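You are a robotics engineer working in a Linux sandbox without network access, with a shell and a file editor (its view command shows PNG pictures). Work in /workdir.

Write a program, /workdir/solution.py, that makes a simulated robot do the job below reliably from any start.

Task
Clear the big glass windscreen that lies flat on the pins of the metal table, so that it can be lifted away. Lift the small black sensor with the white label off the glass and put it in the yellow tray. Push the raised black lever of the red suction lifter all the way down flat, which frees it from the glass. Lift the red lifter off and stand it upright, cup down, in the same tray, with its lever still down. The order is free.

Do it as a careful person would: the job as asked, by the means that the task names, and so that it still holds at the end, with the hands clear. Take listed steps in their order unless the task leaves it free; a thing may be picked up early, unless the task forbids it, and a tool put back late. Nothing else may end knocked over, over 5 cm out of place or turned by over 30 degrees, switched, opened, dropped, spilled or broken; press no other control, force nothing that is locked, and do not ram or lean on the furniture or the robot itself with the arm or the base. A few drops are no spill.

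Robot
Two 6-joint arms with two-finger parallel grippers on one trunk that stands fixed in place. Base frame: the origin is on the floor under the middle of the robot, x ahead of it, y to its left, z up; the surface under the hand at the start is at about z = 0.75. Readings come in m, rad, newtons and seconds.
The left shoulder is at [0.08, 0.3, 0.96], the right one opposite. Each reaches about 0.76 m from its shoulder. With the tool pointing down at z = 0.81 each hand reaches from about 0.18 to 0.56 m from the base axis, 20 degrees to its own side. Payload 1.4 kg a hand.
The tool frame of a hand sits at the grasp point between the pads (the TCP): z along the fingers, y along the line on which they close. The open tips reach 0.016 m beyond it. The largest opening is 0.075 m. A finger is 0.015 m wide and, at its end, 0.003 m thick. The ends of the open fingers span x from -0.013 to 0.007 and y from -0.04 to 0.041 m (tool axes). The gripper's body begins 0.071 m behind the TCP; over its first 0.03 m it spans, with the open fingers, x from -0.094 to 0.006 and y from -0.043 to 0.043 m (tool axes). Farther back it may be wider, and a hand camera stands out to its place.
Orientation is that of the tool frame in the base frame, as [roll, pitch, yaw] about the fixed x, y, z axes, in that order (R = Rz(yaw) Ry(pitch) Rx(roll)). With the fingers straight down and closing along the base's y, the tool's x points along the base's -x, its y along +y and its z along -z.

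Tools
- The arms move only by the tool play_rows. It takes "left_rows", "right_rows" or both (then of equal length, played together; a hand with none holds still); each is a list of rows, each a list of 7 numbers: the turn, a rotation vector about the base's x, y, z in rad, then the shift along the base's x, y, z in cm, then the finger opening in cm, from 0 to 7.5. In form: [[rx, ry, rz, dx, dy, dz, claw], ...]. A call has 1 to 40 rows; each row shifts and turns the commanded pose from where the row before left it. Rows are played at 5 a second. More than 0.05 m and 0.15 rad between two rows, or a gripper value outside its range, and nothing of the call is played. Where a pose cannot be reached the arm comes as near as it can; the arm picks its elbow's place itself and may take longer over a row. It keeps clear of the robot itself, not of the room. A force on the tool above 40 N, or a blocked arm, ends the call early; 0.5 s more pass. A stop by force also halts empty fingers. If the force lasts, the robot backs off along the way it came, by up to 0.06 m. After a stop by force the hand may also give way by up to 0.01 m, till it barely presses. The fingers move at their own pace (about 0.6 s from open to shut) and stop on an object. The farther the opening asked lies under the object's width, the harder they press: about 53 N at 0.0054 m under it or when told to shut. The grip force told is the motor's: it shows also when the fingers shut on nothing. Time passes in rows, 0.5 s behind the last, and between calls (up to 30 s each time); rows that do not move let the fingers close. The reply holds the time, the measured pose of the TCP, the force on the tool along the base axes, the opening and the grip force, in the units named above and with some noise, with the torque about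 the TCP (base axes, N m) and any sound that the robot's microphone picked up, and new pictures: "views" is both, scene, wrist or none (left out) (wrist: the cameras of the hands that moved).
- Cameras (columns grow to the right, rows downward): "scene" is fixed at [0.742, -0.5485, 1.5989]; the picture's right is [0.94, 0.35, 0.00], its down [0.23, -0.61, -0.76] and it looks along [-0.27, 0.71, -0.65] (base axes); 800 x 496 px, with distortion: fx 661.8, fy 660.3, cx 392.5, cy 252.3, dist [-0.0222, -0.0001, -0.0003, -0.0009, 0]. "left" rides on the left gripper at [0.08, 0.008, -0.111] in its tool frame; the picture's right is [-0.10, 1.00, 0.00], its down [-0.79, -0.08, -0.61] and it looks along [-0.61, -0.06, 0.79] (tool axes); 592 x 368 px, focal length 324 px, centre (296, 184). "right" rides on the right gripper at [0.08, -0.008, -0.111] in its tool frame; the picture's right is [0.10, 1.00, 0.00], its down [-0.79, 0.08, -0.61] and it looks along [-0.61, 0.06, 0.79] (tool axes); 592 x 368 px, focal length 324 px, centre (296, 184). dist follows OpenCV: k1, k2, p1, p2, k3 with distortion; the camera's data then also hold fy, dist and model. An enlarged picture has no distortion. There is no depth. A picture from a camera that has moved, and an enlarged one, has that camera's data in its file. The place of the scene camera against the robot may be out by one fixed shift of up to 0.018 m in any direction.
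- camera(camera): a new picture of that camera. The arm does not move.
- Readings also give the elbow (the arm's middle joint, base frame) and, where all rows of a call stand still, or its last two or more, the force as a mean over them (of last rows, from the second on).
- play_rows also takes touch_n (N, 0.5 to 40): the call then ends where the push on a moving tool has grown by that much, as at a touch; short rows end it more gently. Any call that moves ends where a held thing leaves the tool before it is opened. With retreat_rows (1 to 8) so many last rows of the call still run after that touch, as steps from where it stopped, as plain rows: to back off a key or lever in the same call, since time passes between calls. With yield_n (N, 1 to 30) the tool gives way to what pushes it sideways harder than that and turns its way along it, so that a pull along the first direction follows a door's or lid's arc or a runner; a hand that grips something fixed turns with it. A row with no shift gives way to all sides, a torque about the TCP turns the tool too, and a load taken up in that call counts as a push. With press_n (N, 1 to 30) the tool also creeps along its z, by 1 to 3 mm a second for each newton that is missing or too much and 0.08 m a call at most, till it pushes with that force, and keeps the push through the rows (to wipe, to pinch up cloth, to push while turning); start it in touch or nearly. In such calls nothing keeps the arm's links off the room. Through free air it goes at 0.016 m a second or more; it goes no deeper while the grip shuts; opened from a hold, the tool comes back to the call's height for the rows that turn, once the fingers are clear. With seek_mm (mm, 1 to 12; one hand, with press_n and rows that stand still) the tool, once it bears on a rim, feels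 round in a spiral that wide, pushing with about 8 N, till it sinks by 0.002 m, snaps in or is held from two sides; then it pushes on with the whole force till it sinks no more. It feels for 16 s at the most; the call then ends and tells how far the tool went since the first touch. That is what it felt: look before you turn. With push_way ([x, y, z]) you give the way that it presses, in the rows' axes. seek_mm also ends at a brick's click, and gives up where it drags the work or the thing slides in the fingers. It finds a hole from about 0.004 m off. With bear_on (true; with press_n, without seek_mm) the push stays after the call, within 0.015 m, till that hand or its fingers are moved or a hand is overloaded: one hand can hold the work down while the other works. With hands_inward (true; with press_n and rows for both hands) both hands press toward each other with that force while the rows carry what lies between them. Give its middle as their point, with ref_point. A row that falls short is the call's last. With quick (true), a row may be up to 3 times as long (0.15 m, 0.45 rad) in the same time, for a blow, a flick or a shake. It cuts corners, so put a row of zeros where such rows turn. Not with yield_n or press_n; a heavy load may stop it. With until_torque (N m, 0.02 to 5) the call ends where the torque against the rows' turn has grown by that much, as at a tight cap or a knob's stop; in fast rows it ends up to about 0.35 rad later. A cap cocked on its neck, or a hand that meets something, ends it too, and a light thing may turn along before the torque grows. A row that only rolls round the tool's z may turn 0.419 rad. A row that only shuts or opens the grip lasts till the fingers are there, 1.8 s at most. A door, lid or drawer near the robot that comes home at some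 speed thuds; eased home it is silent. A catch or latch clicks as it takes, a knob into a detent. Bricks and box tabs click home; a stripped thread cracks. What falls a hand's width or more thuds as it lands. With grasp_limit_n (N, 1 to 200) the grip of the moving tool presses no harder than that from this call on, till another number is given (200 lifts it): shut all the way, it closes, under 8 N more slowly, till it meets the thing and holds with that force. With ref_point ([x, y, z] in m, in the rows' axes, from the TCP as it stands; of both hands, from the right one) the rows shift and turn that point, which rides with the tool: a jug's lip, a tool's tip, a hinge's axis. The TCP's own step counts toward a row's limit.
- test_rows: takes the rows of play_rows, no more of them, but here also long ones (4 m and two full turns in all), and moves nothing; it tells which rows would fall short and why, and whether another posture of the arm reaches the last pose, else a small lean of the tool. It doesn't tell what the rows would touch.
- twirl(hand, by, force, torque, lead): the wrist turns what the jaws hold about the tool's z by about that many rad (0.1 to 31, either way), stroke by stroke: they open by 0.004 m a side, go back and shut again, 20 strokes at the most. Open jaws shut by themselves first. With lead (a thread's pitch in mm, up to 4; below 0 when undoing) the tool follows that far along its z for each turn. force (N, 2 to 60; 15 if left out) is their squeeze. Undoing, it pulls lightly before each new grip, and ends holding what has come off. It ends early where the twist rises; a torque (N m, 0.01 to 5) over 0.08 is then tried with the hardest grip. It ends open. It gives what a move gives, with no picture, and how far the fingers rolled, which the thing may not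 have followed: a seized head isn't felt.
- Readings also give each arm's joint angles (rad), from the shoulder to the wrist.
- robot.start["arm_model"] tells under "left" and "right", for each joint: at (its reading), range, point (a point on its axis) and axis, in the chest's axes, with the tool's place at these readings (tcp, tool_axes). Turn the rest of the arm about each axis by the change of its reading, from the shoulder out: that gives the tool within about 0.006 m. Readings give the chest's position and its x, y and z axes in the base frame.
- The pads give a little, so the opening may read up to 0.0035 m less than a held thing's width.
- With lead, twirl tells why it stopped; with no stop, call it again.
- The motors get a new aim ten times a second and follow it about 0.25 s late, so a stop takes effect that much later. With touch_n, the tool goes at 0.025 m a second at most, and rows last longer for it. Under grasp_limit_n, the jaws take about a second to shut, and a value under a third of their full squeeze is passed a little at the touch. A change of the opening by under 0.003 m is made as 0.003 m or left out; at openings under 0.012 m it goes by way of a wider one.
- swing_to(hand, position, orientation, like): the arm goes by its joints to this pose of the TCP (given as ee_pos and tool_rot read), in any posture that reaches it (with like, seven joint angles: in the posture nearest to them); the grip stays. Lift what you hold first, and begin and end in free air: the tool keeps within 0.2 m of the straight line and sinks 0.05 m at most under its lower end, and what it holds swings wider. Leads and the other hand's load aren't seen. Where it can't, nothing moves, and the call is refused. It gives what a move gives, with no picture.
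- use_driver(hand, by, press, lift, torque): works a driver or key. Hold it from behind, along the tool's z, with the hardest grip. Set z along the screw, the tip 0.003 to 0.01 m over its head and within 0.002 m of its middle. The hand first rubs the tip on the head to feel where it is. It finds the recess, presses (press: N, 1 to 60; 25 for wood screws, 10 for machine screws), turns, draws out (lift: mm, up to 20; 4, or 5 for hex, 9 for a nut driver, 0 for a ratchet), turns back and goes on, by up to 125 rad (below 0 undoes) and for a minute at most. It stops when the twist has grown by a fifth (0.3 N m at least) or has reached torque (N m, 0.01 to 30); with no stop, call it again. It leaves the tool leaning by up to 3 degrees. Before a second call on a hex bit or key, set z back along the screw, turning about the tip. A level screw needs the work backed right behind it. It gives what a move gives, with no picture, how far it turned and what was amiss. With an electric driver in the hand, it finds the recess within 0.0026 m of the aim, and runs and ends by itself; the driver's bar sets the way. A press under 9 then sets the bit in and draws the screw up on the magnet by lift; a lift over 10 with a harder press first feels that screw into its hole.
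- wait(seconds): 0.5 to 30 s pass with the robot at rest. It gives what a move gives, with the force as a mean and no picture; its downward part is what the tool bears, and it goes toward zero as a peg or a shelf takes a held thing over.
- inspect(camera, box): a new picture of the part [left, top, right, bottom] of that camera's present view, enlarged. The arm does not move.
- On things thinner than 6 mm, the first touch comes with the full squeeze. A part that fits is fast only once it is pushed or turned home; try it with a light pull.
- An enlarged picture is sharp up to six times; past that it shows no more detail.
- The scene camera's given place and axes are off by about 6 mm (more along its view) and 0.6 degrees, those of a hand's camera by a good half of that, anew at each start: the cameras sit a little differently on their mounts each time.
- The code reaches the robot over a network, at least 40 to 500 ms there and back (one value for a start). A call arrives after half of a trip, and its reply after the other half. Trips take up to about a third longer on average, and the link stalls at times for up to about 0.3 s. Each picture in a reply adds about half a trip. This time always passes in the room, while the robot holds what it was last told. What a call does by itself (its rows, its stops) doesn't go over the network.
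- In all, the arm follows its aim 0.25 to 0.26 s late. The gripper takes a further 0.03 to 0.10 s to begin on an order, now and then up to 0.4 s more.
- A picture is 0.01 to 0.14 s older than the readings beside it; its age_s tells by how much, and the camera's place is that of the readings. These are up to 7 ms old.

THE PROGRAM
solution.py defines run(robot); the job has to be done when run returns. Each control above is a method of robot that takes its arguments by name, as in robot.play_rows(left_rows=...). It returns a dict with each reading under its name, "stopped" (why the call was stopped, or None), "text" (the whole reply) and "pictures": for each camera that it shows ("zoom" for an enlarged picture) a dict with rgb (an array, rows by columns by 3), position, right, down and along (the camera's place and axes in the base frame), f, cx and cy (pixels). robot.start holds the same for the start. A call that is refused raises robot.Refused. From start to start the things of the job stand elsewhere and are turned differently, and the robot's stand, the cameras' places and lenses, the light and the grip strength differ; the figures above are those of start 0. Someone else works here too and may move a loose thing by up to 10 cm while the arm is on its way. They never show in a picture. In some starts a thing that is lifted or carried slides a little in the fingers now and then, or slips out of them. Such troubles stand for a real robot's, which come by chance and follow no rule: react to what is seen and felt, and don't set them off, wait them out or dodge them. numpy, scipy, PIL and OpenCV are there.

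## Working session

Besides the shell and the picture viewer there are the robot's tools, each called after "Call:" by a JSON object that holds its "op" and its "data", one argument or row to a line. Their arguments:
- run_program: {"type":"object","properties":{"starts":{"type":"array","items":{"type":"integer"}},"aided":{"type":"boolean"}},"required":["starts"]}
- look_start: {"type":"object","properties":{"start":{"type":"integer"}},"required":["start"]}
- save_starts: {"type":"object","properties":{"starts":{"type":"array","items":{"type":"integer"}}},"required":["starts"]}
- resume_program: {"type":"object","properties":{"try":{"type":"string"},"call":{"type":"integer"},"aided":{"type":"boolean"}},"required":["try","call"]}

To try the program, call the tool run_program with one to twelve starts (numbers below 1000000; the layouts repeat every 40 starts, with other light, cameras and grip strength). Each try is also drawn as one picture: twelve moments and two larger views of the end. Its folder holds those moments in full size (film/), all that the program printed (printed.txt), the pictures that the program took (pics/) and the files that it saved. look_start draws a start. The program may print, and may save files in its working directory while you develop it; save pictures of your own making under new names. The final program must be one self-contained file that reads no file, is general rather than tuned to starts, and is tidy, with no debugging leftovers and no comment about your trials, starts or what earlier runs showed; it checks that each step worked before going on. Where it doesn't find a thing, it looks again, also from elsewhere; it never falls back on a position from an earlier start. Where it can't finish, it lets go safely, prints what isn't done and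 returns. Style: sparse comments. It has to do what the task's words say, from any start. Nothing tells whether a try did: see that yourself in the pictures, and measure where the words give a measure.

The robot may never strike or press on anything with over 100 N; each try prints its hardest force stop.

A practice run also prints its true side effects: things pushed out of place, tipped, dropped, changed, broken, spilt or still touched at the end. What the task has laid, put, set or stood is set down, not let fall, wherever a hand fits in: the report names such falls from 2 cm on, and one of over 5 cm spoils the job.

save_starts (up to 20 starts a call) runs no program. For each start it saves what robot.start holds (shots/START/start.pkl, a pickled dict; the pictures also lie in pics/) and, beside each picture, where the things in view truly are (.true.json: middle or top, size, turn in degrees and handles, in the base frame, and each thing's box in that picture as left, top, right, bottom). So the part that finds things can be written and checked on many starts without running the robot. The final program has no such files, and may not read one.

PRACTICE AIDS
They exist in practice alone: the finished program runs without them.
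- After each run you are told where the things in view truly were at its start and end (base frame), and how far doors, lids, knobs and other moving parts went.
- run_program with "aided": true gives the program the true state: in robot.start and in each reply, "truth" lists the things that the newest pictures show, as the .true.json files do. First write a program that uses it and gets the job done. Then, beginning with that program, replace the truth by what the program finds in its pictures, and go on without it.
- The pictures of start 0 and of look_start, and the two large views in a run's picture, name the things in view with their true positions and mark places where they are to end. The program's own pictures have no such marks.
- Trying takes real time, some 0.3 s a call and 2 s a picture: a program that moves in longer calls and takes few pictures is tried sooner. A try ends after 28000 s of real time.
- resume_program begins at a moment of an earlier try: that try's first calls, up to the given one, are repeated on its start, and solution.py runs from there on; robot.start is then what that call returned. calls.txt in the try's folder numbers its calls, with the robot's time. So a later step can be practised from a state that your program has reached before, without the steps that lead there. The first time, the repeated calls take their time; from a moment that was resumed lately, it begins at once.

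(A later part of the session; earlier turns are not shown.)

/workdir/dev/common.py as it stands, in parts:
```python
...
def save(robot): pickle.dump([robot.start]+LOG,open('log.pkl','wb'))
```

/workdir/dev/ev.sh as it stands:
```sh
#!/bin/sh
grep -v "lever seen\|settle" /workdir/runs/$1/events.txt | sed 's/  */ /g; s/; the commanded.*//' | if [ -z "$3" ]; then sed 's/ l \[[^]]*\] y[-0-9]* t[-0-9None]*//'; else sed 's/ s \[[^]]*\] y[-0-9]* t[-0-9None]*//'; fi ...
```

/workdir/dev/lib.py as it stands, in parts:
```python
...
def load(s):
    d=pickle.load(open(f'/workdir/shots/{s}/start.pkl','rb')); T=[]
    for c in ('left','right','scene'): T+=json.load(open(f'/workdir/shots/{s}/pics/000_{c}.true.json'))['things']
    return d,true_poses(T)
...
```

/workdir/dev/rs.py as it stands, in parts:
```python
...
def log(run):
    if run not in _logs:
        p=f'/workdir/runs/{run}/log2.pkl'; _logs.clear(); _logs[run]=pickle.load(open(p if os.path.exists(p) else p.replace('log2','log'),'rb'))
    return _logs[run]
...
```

```bash
cd /workdir && python3 - <<'E'
from PIL import Image
a=Image.open('runs/045_start247/pics/000_scene.png').convert('RGB'); b=Image.open('runs/045_start247/pics/000_right.png').convert('RGB')
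M=Image.new('RGB',(1300,760)); M.paste(a.crop((370,70,600,320)).resize((690,750),Image.LANCZOS),(0,0)); M.paste(b,(700,0)); M.save('/tmp/p.png')
exec(open('dev/rs.py').read())
L=log('045_start247')
for n in (3,5):
    print(L[n]['reply']['text'][:900]); print(np.array(L[n]['args']['right_rows'])[:12])
E
python3 - <<'E'
import pickle,glob
for f in sorted(glob.glob('/workdir/shots/*/start.pkl'),key=lambda f:int(f.split('/')[-2])):
    s=pickle.load(open(f,'rb')); 
    l,r=s['left_ee_pos'],s['right_ee_pos']
    if abs(r[0]-0.395)>0.02 or abs(l[0]-0.395)>0.02 or abs(r[1]+0.3)>0.02 or abs(l[1]-0.3)>0.02: print(f.split('/')[-2],l,r,s['right_tool_rot'])
E
```

```text
time_s: 13.0
left_ee_pos: [0.285, 0.5817, 1.1259]
left_tool_rot: [-3.133, 1.29, -2.236]
left_force: [-0.2, 0.1, -0.9]
left_ft_torque: [0.01, 0.03, 0.02]
left_gripper_width: 0.0751
left_grasp_force: 0.0
left_joint angles: [-0.897, -0.501, 0.0, 2.14, 0.213, 1.571, 0.003]
left_elbow: [-0.007, 0.2169, 1.192]
right_ee_pos: [0.074, -0.5354, 0.9225]
right_tool_rot: [3.133, -0.049, 3.138]
right_force: [0.4, -0.5, -1.9]
right_ft_torque: [-0.05, 0.08, -0.01]
right_gripper_width: 0.0751
right_grasp_force: 0.1
right_joint angles: [-1.299, -0.065, 0.0, 2.128, 1.098, 1.616, -1.295]
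right_elbow: [0.0609, -0.303, 1.2229]
right joints allow a turn about the tool's z of: [3.665, -0.698]
chest position: [0.0001, -0.0, 0.96]
chest axes: [[1.0, 0.0, 0.0], [0.0, 1.0, 0.0], [0.0, 0.0, 1.0]]
stops so far: 1, the hardest at 40 N
stopped in row 9 (right hand): the force on the tool passed its limit at 40 N (the r
[[-0.01  -0.003 -0.     0.06  -0.222  1.691  7.5  ]
 [-0.    -0.    -0.     0.009 -0.032  1.335  7.5  ]
 [-0.    -0.    -0.    -0.011  0.04   1.35   7.5  ]
 [-0.016 -0.004 -0.    -0.007  0.026  1.189  7.5  ]
 [-0.016 -0.004  0.    -0.023  0.085  1.189  7.5  ]
 [-0.061 -0.017 -0.     0.038 -0.138  0.559  7.5  ]
 [-0.061 -0.017 -0.     0.034 -0.126  0.577  7.5  ]
 [-0.061 -0.016 -0.     0.028 -0.105  0.747  7.5  ]
 [-0.061 -0.016 -0.     0.022 -0.08   0.763  7.5  ]
 [-0.061 -0.016 -0.     0.015 -0.054  0.778  7.5  ]
 [-0.061 -0.016 -0.     0.007 -0.027  0.792  7.5  ]
 [-0.061 -0.016 -0.    -0.001  0.002  0.805  7.5  ]]
time_s: 21.0
left_ee_pos: [0.2851, 0.5817, 1.1259]
left_tool_rot: [-3.133, 1.29, -2.236]
left_force: [-0.6, 0.7, 0.2]
left_ft_torque: [0.02, -0.02, -0.01]
left_gripper_width: 0.0751
left_grasp_force: 0.1
left_joint angles: [-0.897, -0.501, 0.0, 2.14, 0.213, 1.573, 0.003]
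left_elbow: [-0.007, 0.2169, 1.192]
right_ee_pos: [0.0694, -0.5255, 0.9397]
right_tool_rot: [3.04, -0.214, 3.14]
right_force: [-1.7, -0.1, -3.6]
right_ft_torque: [-0.03, 0.06, 0.11]
right_gripper_width: 0.0751
right_grasp_force: 0.1
right_joint angles: [-1.225, 0.019, 0.0, 2.028, 1.264, 1.735, -1.197]
right_elbow: [0.0681, -0.3231, 1.224]
right joints allow a turn about the tool's z of: [3.491, -0.698]
chest position: [-0.0, -0.0, 0.96]
chest axes: [[1.0, 0.0, 0.0001], [0.0, 1.0, 0.0], [-0.0001, 0.0, 1.0]]
stops so far: 2, the hardest at 40 N
stopped in row 6 (right hand): the force on the tool passed its limit at 40 N (
[[-0.03  -0.013 -0.001  0.918 -0.791  1.361  7.5  ]
 [-0.035 -0.012  0.     0.786 -0.734  1.362  7.5  ]
 [-0.035 -0.014  0.     0.793 -0.638  1.397  7.5  ]
 [-0.03  -0.014  0.     0.805 -0.554  1.325  7.5  ]
 [-0.029 -0.015  0.     0.806 -0.468  1.346  7.5  ]
 [-0.029 -0.016  0.     0.811 -0.385  1.38   7.5  ]
 [-0.029 -0.017  0.001  0.802 -0.297  1.395  7.5  ]
 [-0.028 -0.019  0.001  0.799 -0.213  1.424  7.5  ]
 [-0.028 -0.02   0.001  0.78  -0.125  1.432  7.5  ]
 [-0.027 -0.022  0.001  0.768 -0.039  1.457  7.5  ]
 [-0.027 -0.023  0.001  0.739  0.047  1.457  7.5  ]
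 [-0.026 -0.024  0.002  0.718  0.134  1.477  7.5  ]]
1 [0.3027, 0.3017, 0.8866] [0.3992, -0.2997, 0.8847] [3.135, 0.011, -3.14]
2 [0.3065, 0.3006, 0.8853] [0.3061, -0.3002, 0.8848] [3.135, 0.004, 3.142]
3 [0.3974, 0.2993, 0.8863] [0.161, -0.5404, 0.9863] [-3.134, 0.0, -3.133]
4 [0.3971, 0.3005, 0.8853] [0.3031, -0.302, 0.8843] [-3.135, -0.012, -3.14]
5 [0.3065, 0.2982, 0.8852] [0.3061, -0.3004, 0.8848] [3.136, 0.003, 3.141]
6 [0.3045, 0.3019, 0.8879] [0.3982, -0.3008, 0.8845] [3.136, 0.005, -3.142]
9 [0.3068, 0.3011, 0.8848] [0.3966, -0.3026, 0.8843] [-3.136, -0.001, -3.141]
11 [0.3062, 0.2999, 0.8859] [0.3981, -0.2998, 0.8853] [-3.135, 0.007, -3.131]
13 [0.3024, 0.3019, 0.8912] [0.397, -0.2994, 0.8841] [3.136, 0.0, -3.136]
14 [0.3077, 0.2999, 0.8842] [0.3962, -0.3028, 0.884] [-3.134, -0.004, -3.142]
17 [0.3968, 0.2991, 0.886] [0.1581, -0.537, 0.9869] [-3.134, -0.005, -3.14]
19 [0.3997, 0.3, 0.8855] [0.3073, -0.2998, 0.8846] [-3.135, 0.007, -3.131]
20 [0.395, 0.2977, 0.8873] [0.3059, -0.3001, 0.8846] [3.134, 0.002, 3.14]
23 [0.3061, 0.303, 0.8855] [0.3987, -0.3, 0.8847] [3.137, 0.007, -3.138]
24 [0.3977, 0.2998, 0.8848] [0.1606, -0.5402, 0.9868] [-3.124, 0.004, 3.138]
26 [0.3059, 0.2986, 0.8851] [0.3984, -0.3004, 0.8844] [3.133, 0.005, -3.14]
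29 [0.3996, 0.2971, 0.885] [0.3066, -0.3001, 0.8843] [3.136, 0.003, 3.14]
31 [0.3028, 0.3023, 0.8886] [0.3062, -0.3006, 0.8846] [-3.137, 0.003, -3.134]
32 [0.3045, 0.2993, 0.8848] [0.3029, -0.2994, 0.8844] [3.135, -0.01, -3.136]
33 [0.3062, 0.3019, 0.8843] [0.3974, -0.2974, 0.8836] [3.137, 0.003, -3.134]
35 [0.3066, 0.3001, 1.0329] [0.2395, -0.4631, 1.0345] [-3.135, 0.014, 3.136]
36 [0.3062, 0.2985, 0.8843] [0.3065, -0.3019, 0.8843] [-3.136, 0.004, -3.142]
38 [0.3054, 0.3024, 0.885] [0.3984, -0.301, 0.8844] [3.139, 0.005, -3.14]
```

View /tmp/p.png

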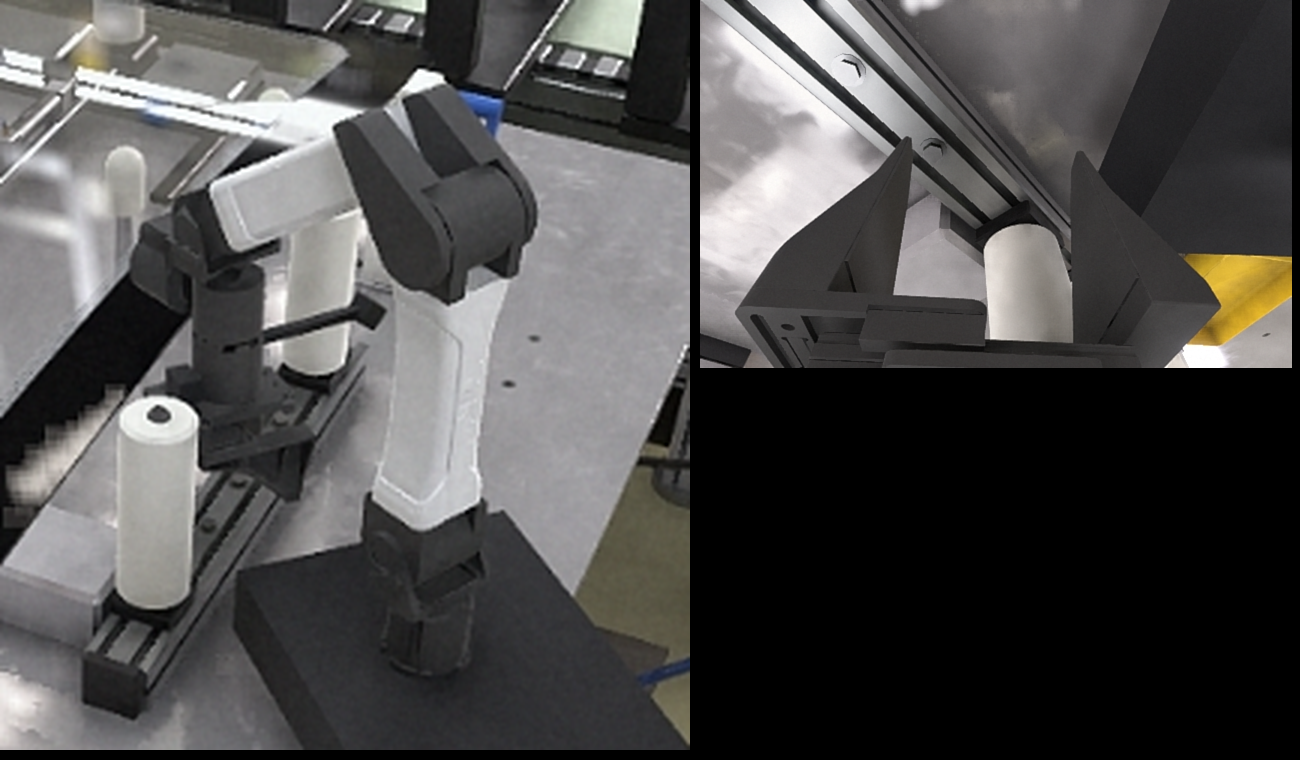

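```bash
cd /workdir && cat > dev/upics.py <<'E'
import sys,glob
from PIL import Image,ImageDraw
run,a,b=sys.argv[1],int(sys.argv[2]),int(sys.argv[3])
fs=[f for f in sorted(glob.glob(f'/workdir/runs/{run}/pics/*.png')) if a<=int(f.split('/')[-1][:3])<=b][:20]
c=4 if len(fs)>9 else 3; w,h=(380,236) if c==4 else (500,311)
M=Image.new('RGB',(w*c,h*((len(fs)+c-1)//c)))
for i,f in enumerate(fs):
    im=Image.open(f).convert('RGB').resize((w,h),Image.LANCZOS); ImageDraw.Draw(im).text((5,5),f.split('/')[-1][:-4],fill=(0,255,0),font_size=18); M.paste(im,(w*(i%c),h*(i//c)))
M.save('/tmp/p.png')
E
for r in 044_start274 044_start239; do ls runs/$r/pics/*.png | xargs -n1 basename | sed 's/.png//' | tr '\n' ' '; echo; done; python3 dev/upics.py 044_start274 170 330
```

```text
000_left 000_right 000_scene 011_right 014_right 018_right 025_right 035_right 038_right 040_right 050_right 053_right 055_right 067_right 070_right 072_right 081_right 084_right 086_right 099_right 106_left 108_left 112_left 114_left 115_scene 117_left 132_left 145_left 147_left 151_left 162_left 165_left 198_left 199_scene 204_left 205_scene 209_left 210_scene 214_left 215_scene 216_scene 223_left 224_scene 257_left 261_scene 
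000_left 000_right 000_scene 011_right 014_right 019_right 023_right 024_scene 027_right 040_right 043_right 046_right 058_right 062_right 066_right 076_right 095_right 096_scene 098_right 099_scene 101_right 102_scene 106_scene 109_right 114_right 121_left 123_left 126_left 128_left 134_right 138_left 140_left 143_left 149_left 159_left 161_left 164_left 178_left 181_left 214_left 215_scene 222_left 223_scene 227_left 228_scene 235_left 236_scene 237_scene 247_left 256_left 257_scene 264_left 265_scene 269_left 270_scene 274_left 275_scene 276_scene 287_left 298_left 299_scene 328_left 330_scene 
```

View /tmp/p.png

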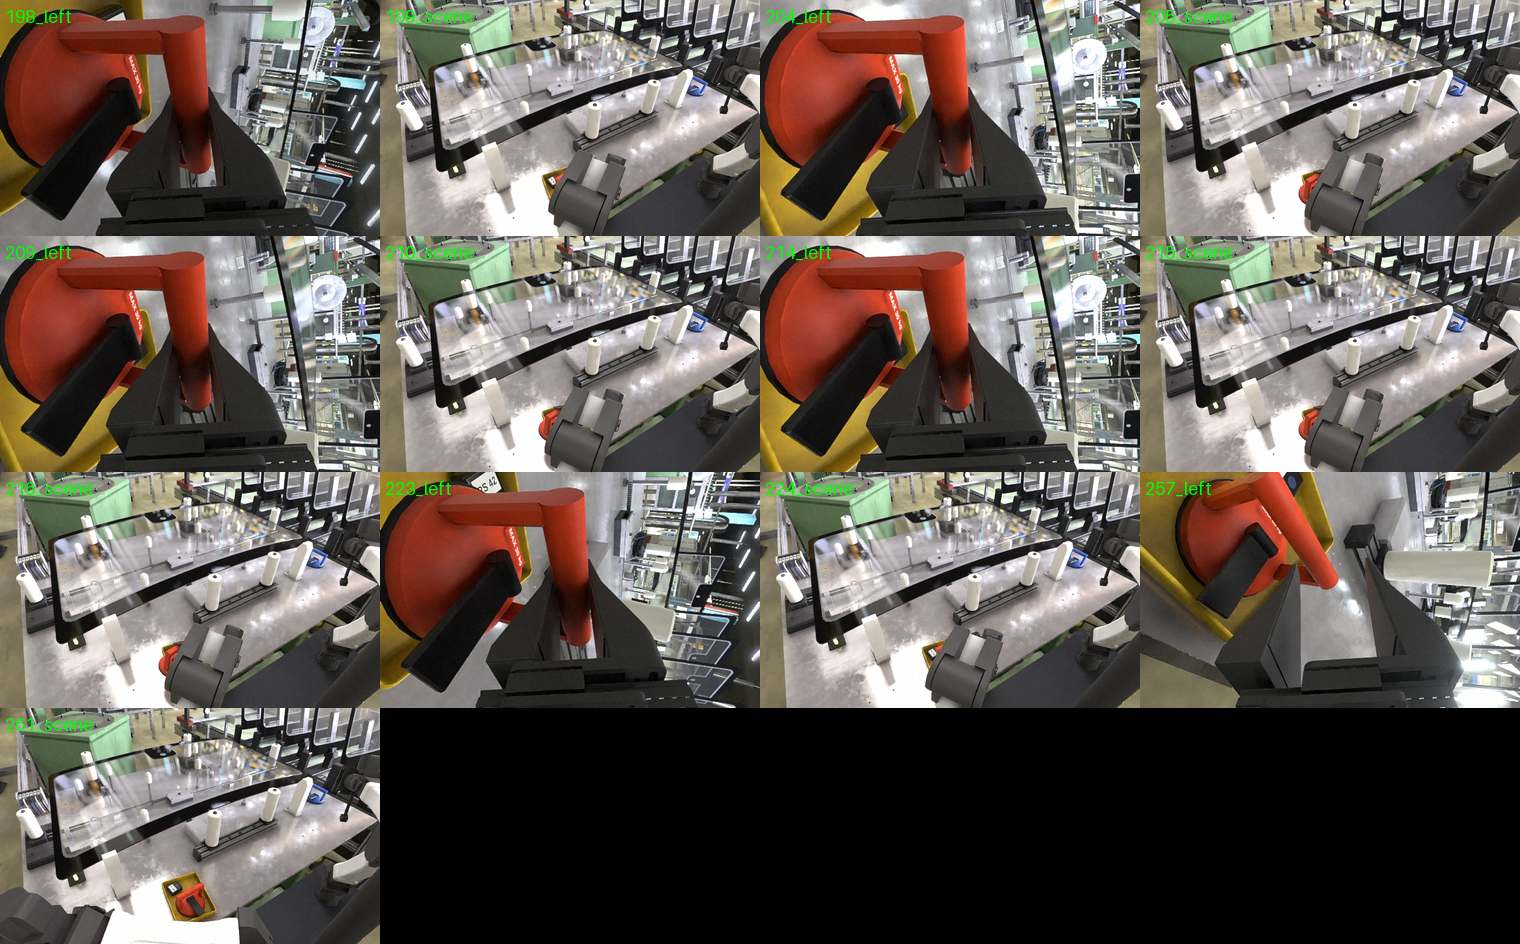

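```bash
cd /workdir && python3 dev/upics.py 044_start239 214 299
```

```text
(no output)
```

View /tmp/p.png

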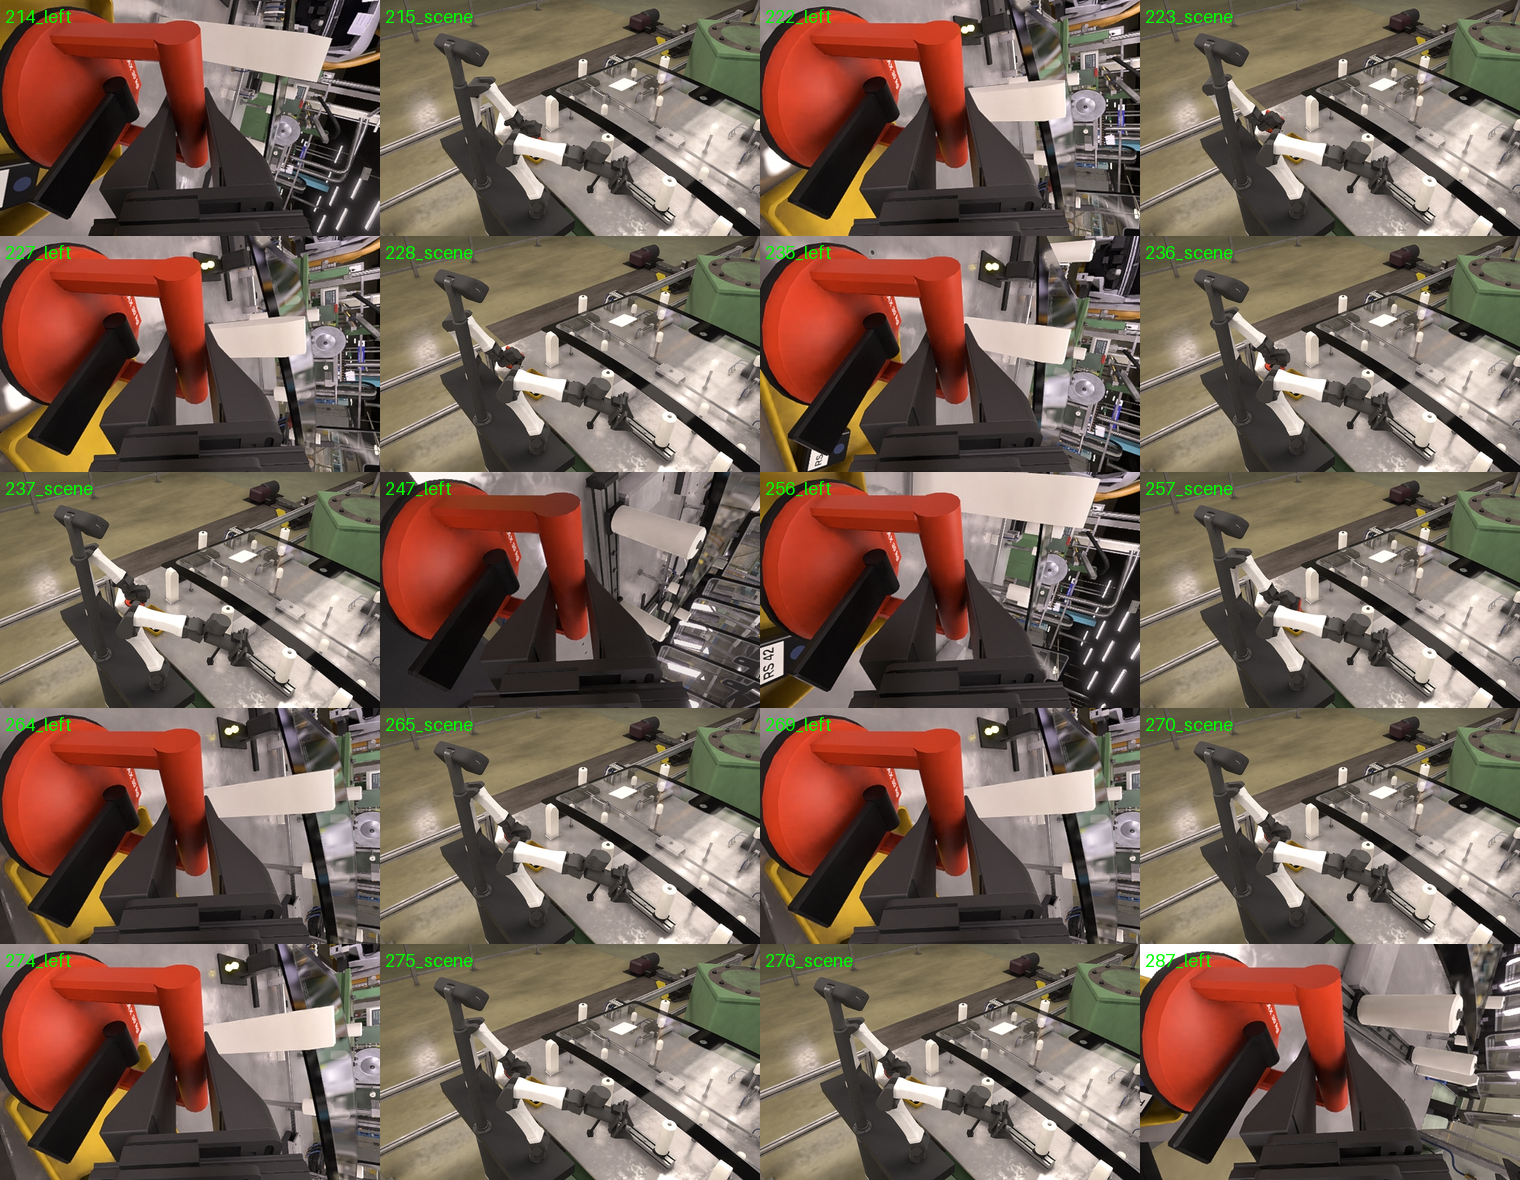

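View /workdir/runs/044_start280/film.png

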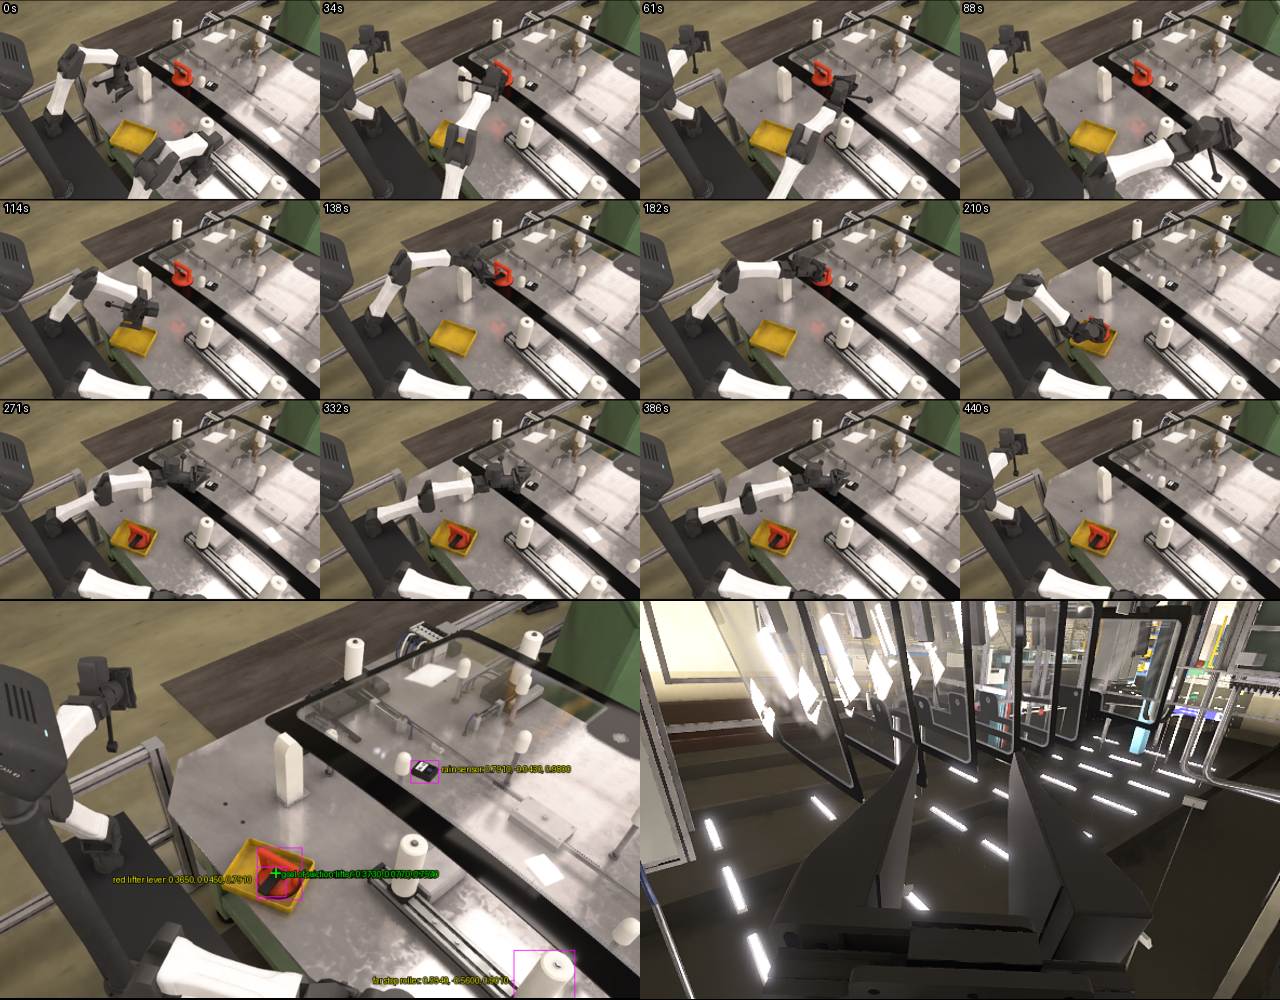

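```bash
cd /workdir && dev/ev.sh 045_start280 0-125 | grep -v "sight lifter\|sight tray\|LOOK\|FETCH_S"; ls runs/044_start280
```

```text
 0 0.0 sight sensor scene ok NEW 0.88/1.0 0.01/1.0 -0.58/1.0 -0.32/1.0 d [nan nan nan] range 1.40 err [ 7 13 0 1]
 6 34.8 travel right miss [-1 0 -1] lean 52 q [ 0.5 0.67 0.75 0.81 -0.16 1.72] s [784 -43 980] y12 t4
 7 34.8 sight sensor hand ok 0.83/1.0 d [-1.9 -0.3 0.8] range 0.41 err [2 2 0 1]
 8 42.4 travel right miss [ 1 -1 0] lean 16 q [ 0.94 0.59 1.35 0.99 -0.07 0.31] s [784 -43 980] y12 t4
 10 51.6 travel right miss [ 1 -1 -1] lean 59 q [ 0.36 0.57 0.66 0.93 0.16 -1.71] s [784 -43 980] y12 t4
 11 51.6 sight sensor hand ok -2.21/1.0 0.95/1.0 0.07/1.0 -0.40/1.0 d [ 7.2 -4. 1.5] range 0.40 err [ 3 4 -1 1]
 11 51.6 APPROACH cost 11.0 lean 82
 12 57.5 grip 0.04 0.0401 s [784 -43 980] y12 t4
 13 63.3 travel right miss [ 1 -1 5] lean 85 q [ 0.32 1.23 0.28 0.21 -0.25 -1.55] s [784 -43 980] y12 t4
 14 63.3 sight sensor hand ok -0.51/1.0 1.01/1.0 -0.37/0.9 -0.36/0.9 d [-3.7 -2.4 4.8] range 0.19 err [ 5 8 -1 1]
 15 67.8 slide [ 1 0 -8] [ 769 -52 1033] s [784 -43 980] y12 t4 51.9
 19 74.0 DRAG_SENSOR
 20 76.4 slide [0 2 2] [ 768 -49 1019] s [785 -43 979] y12 t4 51.9
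 21 78.2 slide [ 1 1 -2] [ 768 -50 1015] s [787 -42 979] y12 t4 51.9
 22 81.3 slide [ 1 0 -2] [ 762 -53 1015] s [786 -42 981] y13 t5 51.9
 23 83.1 slide [1 1 0] [ 762 -53 1017] s [785 -42 979] y12 t4 51.9
 24 85.1 slide [ 1 0 -12] [ 761 -55 1029] s [785 -43 979] y12 t4 51.9
 25 87.9 travel right miss [ 2 -2 -6] lean 83 q [ 0.32 1.06 0.4 0.29 -0.41 -1.68] s [785 -43 979] y12 t4
 26 87.9 sight sensor hand ok 1.07/1.0 d [ 1.9 -9.1 5.3] range 0.22 err [4 8 0 1]
 26 87.9 SETBACK in drag_sensor the sensor did not follow the finger
 26 87.9 SETBACK in fetch_sensor the sensor did not follow the finger
 26 87.9 PUSH_LEVER
 30 114.2 travel left miss [ 0 -1 -1] lean 51 q [-0.36 0.49 0.88 0.88 -0.14 1.17] s [785 -43 979] y12 t4
 31 114.2 sight sensor hand MISS -1.37/1.0 -0.81/1.0 -1.36/1.0 -0.15/1.0 d [0. 0. 0.] range 0.43 err [7 2 0 0]
 32 123.3 travel left miss [-2 0 -1] lean 23 q [-0.67 0.63 1.3 1.39 -0.3 0.05] s [785 -43 979] y12 t4
 34 132.1 travel left miss [1 1 0] lean 64 q [-0.25 0.51 0.94 0.46 0.1 -1.51] s [785 -43 979] y12 t4
 35 132.1 APPROACH cost 0.0 lean 54
 36 134.6 grip 0 0.0 s [785 -43 979] y12 t4
 37 137.4 travel left miss [1 1 1] lean 54 q [-0.19 0.65 0.74 0.68 0.14 -1.6 ] s [785 -43 979] y12 t4
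 39 139.7 slide [0 1 0] [ 680 117 1074] s [785 -43 979] y12 t4 51.9
 40 142.7 slide [-1 -5 14] [ 679 108 1062] s [785 -43 979] y12 t4 50.1
 41 145.0 slide [-8 -6 -7] [ 665 107 1035] s [785 -43 979] y12 t4 26.3
 42 147.6 ['heard: click']
 42 147.6 slide [ -8 -4 -21] [ 658 107 1011] s [785 -42 979] y12 t4 -0.0
 43 150.2 slide [ -2 -2 -10] [ 656 108 1010] s [785 -42 979] y12 t4 -0.0
 44 152.3 slide [ 2 -2 3] [ 658 107 1008] s [785 -42 979] y12 t4 -0.0
 45 154.7 slide [ 0 -1 -3] [ 633 113 1054] s [785 -42 979] y12 t4 -0.0
 48 181.5 travel right miss [ 0 -2 5] lean 84 q [ 0.36 1.05 0.41 0.26 -0.16 -1.64] s [785 -42 979] y12 t4
 49 181.5 sight sensor hand ok 1.06/1.0 d [0.2 1.5 3.3] range 0.23 err [8 3 0 1]
 49 181.5 APPROACH cost 12.2 lean 82
 50 185.7 travel right miss [-1 -1 9] lean 86 q [ 0.33 1.23 0.26 0.21 -0.24 -1.55] s [785 -42 979] y12 t4
 51 185.7 sight sensor hand ok 1.02/1.0 d [-0.5 -1. 0.3] range 0.19 err [9 4 0 1]
 52 187.8 slide [-1 0 7] [ 770 -56 1048] s [785 -42 979] y12 t4 -0.0
 54 190.9 DRAG_SENSOR
 55 193.3 slide [2 0 2] [ 773 -56 1019] s [785 -42 979] y12 t4 -0.0
 56 194.8 slide [0 0 1] [ 771 -55 1018] s [785 -42 980] y13 t4 -0.0
 57 198.4 slide [2 1 0] [ 763 -58 1017] s [785 -42 980] y13 t4 -0.0
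 58 200.0 slide [1 0 3] [ 763 -59 1020] s [784 -43 979] y12 t4 -0.0
 59 201.9 slide [ 2 0 -14] [ 762 -60 1027] s [783 -43 980] y12 t4 -0.0
 60 204.3 travel right miss [ 3 0 -9] lean 84 q [ 0.31 1.03 0.48 0.23 -0.34 -1.62] s [783 -43 980] y12 t4
 61 204.3 sight sensor hand ok 1.05/1.0 d [ 1.3 -6.8 2.3] range 0.22 err [ 8 1 -1 0]
 62 213.0 travel right miss [ 0 0 -1] lean 89 q [ 0.32 1.1 0.43 0.11 -0.39 -1.6 ] s [783 -43 980] y12 t4
 63 213.0 sight sensor hand ok 1.06/1.0 d [0.5 1.3 2.7] range 0.21 err [ 7 3 -1 1]
 63 213.0 APPROACH cost 11.6 lean 82
 64 217.5 travel right miss [-1 -1 4] lean 85 q [ 0.33 1.23 0.28 0.2 -0.24 -1.54] s [783 -43 980] y12 t4
 65 217.5 sight sensor hand ok 1.01/1.0 d [-2. -0.2 0.7] range 0.18 err [ 8 4 -1 1]
 66 219.6 slide [ 0 -1 1] [ 770 -57 1042] s [783 -43 980] y12 t4 -0.0
 66 219.6 DRAG_SENSOR
 67 221.9 slide [ 2 -1 -11] [ 772 -56 1006] s [784 -43 980] y12 t4 -0.0
 68 223.5 slide [2 1 0] [ 772 -55 1016] s [783 -43 980] y13 t4 -0.0
 69 227.1 slide [0 1 0] [ 762 -58 1017] s [781 -43 981] y13 t5 -0.0
 70 228.6 slide [1 0 1] [ 762 -58 1018] s [780 -43 980] y12 t4 -0.0
 71 230.6 slide [ 0 0 -10] [ 761 -59 1031] s [780 -43 980] y12 t4 -0.0
 72 233.6 travel right miss [ 0 1 -7] lean 87 q [ 0.41 1.06 0.62 0. -0.17 -1.77] s [780 -43 980] y12 t4
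 73 233.6 sight sensor hand ok 1.05/1.0 d [ 1.6 -1.3 2.9] range 0.19 err [ 4 2 -1 0]
 74 244.7 travel right miss [ 0 0 -10] lean 83 q [ 0.38 1.1 0.43 0.21 -0.24 -1.66] s [780 -43 980] y12 t4
 75 244.7 sight sensor hand ok 1.06/1.0 d [ 0.8 -2.8 0.1] range 0.19 err [ 6 3 -1 0]
 75 244.7 APPROACH cost 10.9 lean 82
 76 248.7 travel right miss [0 0 8] lean 86 q [ 0.34 1.22 0.28 0.2 -0.23 -1.55] s [780 -43 980] y12 t4
 77 248.7 sight sensor hand ok 1.03/1.0 d [-0.4 -0.9 0.5] range 0.18 err [ 6 3 -1 0]
 78 250.7 slide [0 0 1] [ 767 -55 1042] s [780 -43 980] y12 t4 -0.0
 78 250.7 DRAG_SENSOR
 79 253.1 slide [ 1 -1 4] [ 768 -56 1021] s [780 -43 980] y12 t4 -0.0
 80 254.9 slide [ 2 -1 2] [ 769 -55 1018] s [782 -43 979] y12 t4 -0.0
 81 259.4 slide [1 0 1] [ 753 -60 1018] s [772 -44 982] y14 t6 -0.0
 82 261.2 slide [1 0 3] [ 753 -60 1020] s [771 -44 980] y14 t4 -0.0
 83 263.2 slide [ 1 -1 -7] [ 752 -62 1034] s [771 -43 980] y14 t4 -0.0
 84 265.7 travel right miss [ 1 0 -8] lean 83 q [ 0.4 1.08 0.45 0.21 -0.16 -1.65] s [771 -43 980] y14 t4
 85 265.7 sight sensor hand ok 1.04/1.0 d [-0.3 -2.1 8.6] range 0.19 err [ 5 5 -1 1]
 86 277.3 travel right miss [ 1 0 -6] lean 83 q [ 0.4 1.08 0.45 0.21 -0.16 -1.65] s [771 -43 980] y14 t4
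 87 277.3 sight sensor hand ok 1.05/1.0 d [ 0.1 -0.4 -0.4] range 0.19 err [ 5 5 -1 0]
 87 277.3 APPROACH cost 9.5 lean 80
 88 281.7 travel right miss [0 1 2] lean 83 q [ 0.35 1.2 0.3 0.24 -0.22 -1.55] s [771 -43 980] y14 t4
 89 281.7 sight sensor hand ok 0.98/1.0 d [-0.1 -0.9 0.2] range 0.18 err [ 6 5 -1 0]
 90 283.8 slide [0 0 2] [ 761 -51 1043] s [771 -43 980] y14 t4 -0.0
 90 283.8 DRAG_SENSOR
 91 286.1 slide [0 0 4] [ 763 -50 1021] s [771 -43 980] y14 t4 -0.0
 92 287.9 slide [1 2 0] [ 764 -49 1017] s [773 -43 979] y14 t4 -0.0
 93 292.8 slide [0 4 1] [ 744 -53 1019] s [759 -43 981] y15 t4 -0.0
 94 294.6 slide [0 3 3] [ 744 -54 1021] s [758 -44 980] y15 t4 -0.0
 95 296.6 slide [-1 1 -8] [ 743 -56 1035] s [758 -44 980] y15 t4 -0.0
 96 299.0 travel right miss [ 2 -1 -9] lean 84 q [ 0.34 1.01 0.51 0.22 -0.35 -1.64] s [758 -44 980] y15 t4
 97 299.0 sight sensor hand ok 1.08/1.0 d [-0.1 -4.1 3.8] range 0.21 err [5 2 0 1]
 98 312.6 travel right miss [ 0 1 -10] lean 75 q [ 0.41 1.01 0.48 0.4 -0.16 -1.72] s [758 -44 980] y15 t4
 99 312.6 sight sensor hand ok 1.05/1.0 d [-0.2 0.8 2.7] range 0.20 err [ 5 4 -1 1]
 99 312.6 APPROACH cost 8.2 lean 80
100 317.4 travel right miss [-1 -2 -2] lean 83 q [ 0.35 1.14 0.43 0.19 -0.23 -1.56] s [758 -44 980] y15 t4
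101 317.4 sight sensor hand ok 0.92/1.0 d [0.3 0.2 0.1] range 0.17 err [ 5 4 -1 1]
102 319.6 slide [-1 -1 -2] [ 754 -49 1040] s [758 -44 980] y15 t4 -0.0
105 324.3 DRAG_SENSOR
106 326.7 slide [0 0 4] [ 756 -47 1022] s [758 -44 980] y15 t4 -0.0
107 328.4 slide [-1 -1 3] [ 755 -48 1020] s [759 -44 980] y15 t4 -0.0
108 335.4 slide [1 0 3] [ 715 -63 1022] s [723 -56 982] y15 t5 -0.0
109 337.2 slide [1 0 5] [ 715 -62 1024] s [722 -56 980] y15 t4 -0.0
110 339.1 slide [ 0 -1 -11] [ 713 -64 1032] s [722 -56 980] y15 t4 -0.0
111 342.3 travel right miss [ 0 -2 0] lean 83 q [ 0.33 1. 0.61 0.16 -0.41 -1.61] s [722 -56 980] y15 t4
112 342.3 sight sensor hand ok 1.07/1.0 d [-0.7 -3.9 -0.6] range 0.17 err [3 0 1 1]
113 353.7 travel right miss [ 0 1 -3] lean 76 q [ 0.44 1.03 0.5 0.34 -0.1 -1.71] s [722 -56 980] y15 t4
114 353.7 sight sensor hand ok 1.06/1.0 d [-0.1 0.4 3.5] range 0.17 err [4 2 0 1]
114 353.7 APPROACH cost 6.1 lean 70
115 358.0 grip 0 0.0 s [722 -56 980] y15 t4
116 360.2 travel right miss [-1 -1 4] lean 77 q [ 0.37 1.08 0.5 0.28 -0.2 -1.58] s [722 -56 980] y15 t4
117 360.2 sight sensor hand ok 0.84/1.0 d [ 0.1 0. -0. ] range 0.15 err [3 2 0 1]
118 362.2 slide [ 0 -2 5] [ 741 -46 1025] s [722 -56 980] y15 t4 -0.0
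122 368.5 DRAG_SENSOR
123 372.3 slide [ 1 -2 4] [ 743 -46 1000] s [722 -57 980] y16 t4 -0.0
124 374.0 slide [ 0 -1 2] [741 -45 999] s [723 -56 980] y16 t4 -0.0
125 379.6 slide [2 1 0] [707 -57 999] s [690 -68 981] y16 t4 -0.0
calls.txt
film
film.png
pics
printed.txt
solution.py
```

```bash
cd /workdir && ls runs/044_start275/pics/*.png | xargs -n1 basename | sed 's/.png//' | tr '\n' ' '; python3 dev/upics.py 044_start275 100 330;  dev/ev.sh 045_start275 60-180 l | grep -v "sight sensor\|LOOK\|FETCH_S"
```

```text
000_left 000_right 000_scene 011_right 014_right 017_right 020_right 034_scene 039_right 044_right 045_scene 048_right 060_right 061_scene 075_right 082_left 085_left 087_left 094_right 097_right 114_right 117_right 152_right 153_scene 174_scene 183_right 184_scene 214_scene 220_right 221_scene 251_right 255_scene  60 203.2 grip 0.075 0.0749 tray[ 50 -19] l [ 725 -152 1005] y-45 t6
 61 205.5 travel left miss [-3 2 -3] lean 1 q [-0.38 0.96 0.81 1.35 -0. -1.33] tray[ 50 -19] l [ 725 -152 1005] y-45 t6
 63 207.3 slide [ 0 1 -3] [484 87 820] tray[ 50 -19] l [ 725 -152 1005] y-45 t6 51.9
 68 215.7 slide [ 0 -1 3] [484 85 776] tray[ 50 -19] l [ 725 -152 1005] y-45 t6 51.9
 73 223.1 grip 0 0.055 tray[ 50 -17] l [ 725 -152 1005] y-45 t6
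 74 225.2 slide [-5 3 -8] [479 89 804] HELD[-6 -1 1] tray[ 50 -24] l [ 725 -152 1005] y-45 t6 51.9
 74 225.2 PLACE_SENSOR
 74 225.2 APPROACH cost 0.4 lean 1
 75 227.6 travel left miss [-6 3 -7] lean 3 q [-0.4 0.93 0.87 1.34 -0.01 -1.58] HELD[-8 -2 2] tray[ 63 -24] l [ 725 -152 1005] y-45 t6
 76 227.6 sight tray hand ok NEW 0.85/1.0 d [ 5.2 0.1 -0.7] range 0.24 err [-6 -2 1 -1]
 77 229.7 slide [-4 2 -7] [468 83 823] HELD[-6 0 0] tray[ 61 -31] l [ 725 -152 1005] y-45 t6 51.9
 81 235.5 spot [-71 25 4] yaw -0 tilt 0 tray err [-6 -2 1 -1]
 82 237.9 slide [ 0 -1 4] [472 79 791] HELD[-8 -2 1] tray[ 60 -25] l [ 725 -152 1005] y-45 t6 51.9
 84 241.2 slide [-1 0 -1] [466 71 782] HELD[-9 -2 1] tray[ 69 -25] l [ 725 -152 1005] y-45 t6 51.9
 85 243.1 slide [-1 0 3] [466 71 775] HELD[-9 -2 1] tray[ 69 -25] l [ 725 -152 1005] y-45 t6 51.9
 86 244.7 grip 0.067 0.0671 tray[ 69 -25] l [ 725 -152 1005] y-45 t6
 87 247.4 slide [-3 2 -5] [465 74 820] tray[ 69 -25] l [ 725 -152 1005] y-45 t6 51.9
 88 250.7 travel left miss [1 2 2] lean 11 q [-0.26 0.92 0.9 1.36 0.2 -1.32] tray[ 69 -25] l [ 725 -152 1005] y-45 t6
 89 250.7 PUSH_LEVER
 93 277.2 travel right miss [ 1 0 -1] lean 61 q [0.37 0.67 0.64 0.78 0.44 1.65] tray[ 69 -25] l [ 725 -152 1005] y-45 t6
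 94 277.2 sight lifter hand ok 1.00/1.0 d [1.2 1.6 0.7] range 0.27 err [-3 -9 1 0]
 94 277.2 APPROACH cost 0.8 lean 61
 95 279.8 grip 0 0.0 tray[ 69 -25] l [ 725 -152 1005] y-45 t6
 96 282.3 travel right miss [ 1 -1 2] lean 62 q [0.31 0.73 0.63 0.68 0.38 1.35] tray[ 69 -25] l [ 725 -152 1005] y-45 t6
 97 282.3 sight lifter hand ok 0.98/1.0 d [0.3 2. 1.9] range 0.22 err [-3 -9 1 0]
 98 284.0 slide [ 1 0 -4] [ 692 -131 1067] tray[ 69 -25] l [ 725 -152 1005] y-45 t6 51.9
102 291.6 slide [-1 9 18] [ 688 -124 1063] tray[ 69 -25] l [ 725 -152 1005] y-45 t6 49.9
103 293.6 slide [-7 10 0] [ 676 -117 1039] tray[ 69 -25] l [ 725 -152 1005] y-45 t6 27.5
104 295.7 ['heard: click']
104 295.7 slide [ -9 5 -18] [ 668 -118 1011] tray[ 69 -25] l [ 725 -152 1005] y-45 t6 -0.0
105 297.9 slide [-1 2 -7] [ 670 -118 1010] tray[ 69 -25] l [ 725 -152 1005] y-45 t6 -0.0
106 300.0 slide [3 0 6] [ 671 -118 1008] tray[ 69 -25] l [ 725 -152 1005] y-45 t6 -0.0
107 302.4 slide [ 1 -1 -2] [ 656 -99 1051] tray[ 69 -25] l [ 725 -152 1005] y-45 t6 -0.0
107 302.4 FETCH_LIFTER
108 311.3 travel right miss [ 3 2 -8] lean 80 q [ 0.37 0.59 1.07 0.04 0.37 -1.79] tray[ 69 -25] l [ 725 -152 1005] y-45 t6
109 311.3 sight lifter hand ok 1.00/1.0 d [-0.2 3.4 0.5] range 0.27 err [-4 -9 1 0]
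109 311.3 APPROACH cost 3.5 lean 72
110 313.6 grip 0.048 0.048 tray[ 69 -25] l [ 725 -152 1005] y-45 t6
111 319.2 travel right miss [1 1 0] lean 73 q [ 0.37 0.56 1.18 0.08 0.29 -1.3 ] tray[ 69 -25] l [ 725 -152 1005] y-45 t6
112 319.2 sight lifter hand ok 0.79/0.9 0.79/0.9 0.27/0.3 -0.14/0.5 d [-0.1 -1.7 -0.8] range 0.22 err [ -3 -10 1 1]
113 321.6 slide [ 2 -1 0] [ 675 -172 1058] tray[ 69 -25] l [ 725 -152 1005] y-45 t6 -0.0
114 325.1 slide [ 1 -1 0] [ 722 -169 1042] tray[ 69 -25] l [ 725 -152 1005] y-45 t6 -0.0
115 326.9 grip 0 0.0215 tray[ 69 -25] l [ 725 -152 1005] y-45 t6
119 330.8 slide [ -1 -2 -11] [ 720 -169 1046] HELD[-4 -9 2] tray[ 69 -25] l [ 722 -153 1007] y-45 t7 -0.0
123 334.6 slide [ 0 -2 -4] [ 720 -170 1068] HELD[ -5 -11 2] tray[ 69 -25] l [ 724 -152 1029] y-45 t6 -0.0
127 338.4 slide [ 0 -1 -2] [ 720 -169 1085] HELD[ -5 -10 1] tray[ 69 -25] l [ 724 -152 1047] y-45 t6 -0.0
127 338.4 PLACE_LIFTER
127 338.4 APPROACH cost 0.8 lean 68
140 350.4 travel right miss [ 0 -1 0] lean 67 q [ 0.74 0.87 1.19 -0.15 -0.34 -1.48] HELD[ 1 -17 1] tray[ 69 -25] l [540 166 864] y15 t15 tray[-41 -10]
141 350.4 hold [-1.5 7.6 3.3] [-12.5 12.2 0.2]
141 350.4 sight tray hand MISS 0.09/0.1 d [0. 0. 0.] range 0.22 err [-6 -2 1 -1]
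142 350.4 sight tray hand ok 1.00/1.0 d [0.5 0.2 1.6] range 0.89 err [-6 -2 1 -1]
142 350.4 SETBACK in approach the tray has moved, or what the hand holds
142 350.4 SETBACK in place_lifter the tray has moved, or what the hand holds
142 350.4 PLACE_LIFTER
142 350.4 APPROACH cost 0.8 lean 74
146 355.3 travel right miss [ 1 -1 0] lean 73 q [ 0.68 0.88 1.29 -0.35 -0.48 -1.57] HELD[-5 -8 0] tray[ 69 -25] l [547 156 865] y20 t8 tray[-35 1]
147 355.3 hold [-1.2 0.7 0.1] [-0.4 0.2 -1.4]
147 355.3 sight tray hand MISS 0.01/0.0 d [0. 0. 0.] range 0.23 err [-6 -2 1 -1]
148 355.3 sight tray hand ok 1.00/1.0 d [0.1 0.8 2. ] range 0.90 err [-7 -2 1 -1]
151 359.4 slide [ 1 -1 0] [557 134 905] HELD[-6 -6 -1] tray[ 69 -25] l [547 155 866] y20 t7 tray[-34 2] -0.0
151 359.4 spot [25 -3 12] yaw -40 tilt 8 tray err [-7 -2 1 -1]
156 364.1 slide [ 0 -1 -3] [556 133 859] HELD[-7 -6 -2] tray[ 69 -25] l [547 155 821] y20 t7 tray[-34 2] -0.0
163 370.8 slide [ 0 -1 0] [557 133 847] HELD[-7 -7 -2] tray[ 69 -25] l [547 156 809] y21 t6 tray[-35 1] -0.0
168 376.8 grip 0.048 0.048 tray[ 69 -25] l [545 152 802] y22 t0 tray[-30 1]
169 379.9 slide [ 0 0 -3] [540 94 859] tray[ 69 -25] l [545 152 802] y22 t0 tray[-30 1] -0.0
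170 382.8 travel right miss [-1 1 -4] lean 79 q [ 0.64 0.71 1.75 -0.73 -0.49 -1.73] tray[ 69 -25] l [545 152 802] y22 t0 tray[-30 1]
171 382.8 sight lifter hand ok 0.94/1.0 d [ 0.3 -3.2 6.2] range 0.29 err [-6 -3 0 2]
174 396.1 sight tray hand ok 1.00/1.0 d [0.1 1.6 1.8] range 0.90 err [-9 -3 0 -1]
174 396.1 sight lifter hand ok 1.00/1.0 d [ 0.4 -0.2 0.6] range 0.88 err [-6 -3 1 2]
174 396.1 left [-0.6 -0.4 2.7 0.3 -0.8 3.2] [ 6.2 -4.2 9.1] [-0.6 0.4 -0.3] [-0.5 -2.2 -2.5]
174 396.1 right [ 0.3 -0.3 0.6 2.7 1. 1. ] [ 9.6 -11. 0.1] [-0.3 -0.1 0.4] [-0. 1.2 -0.7]
```

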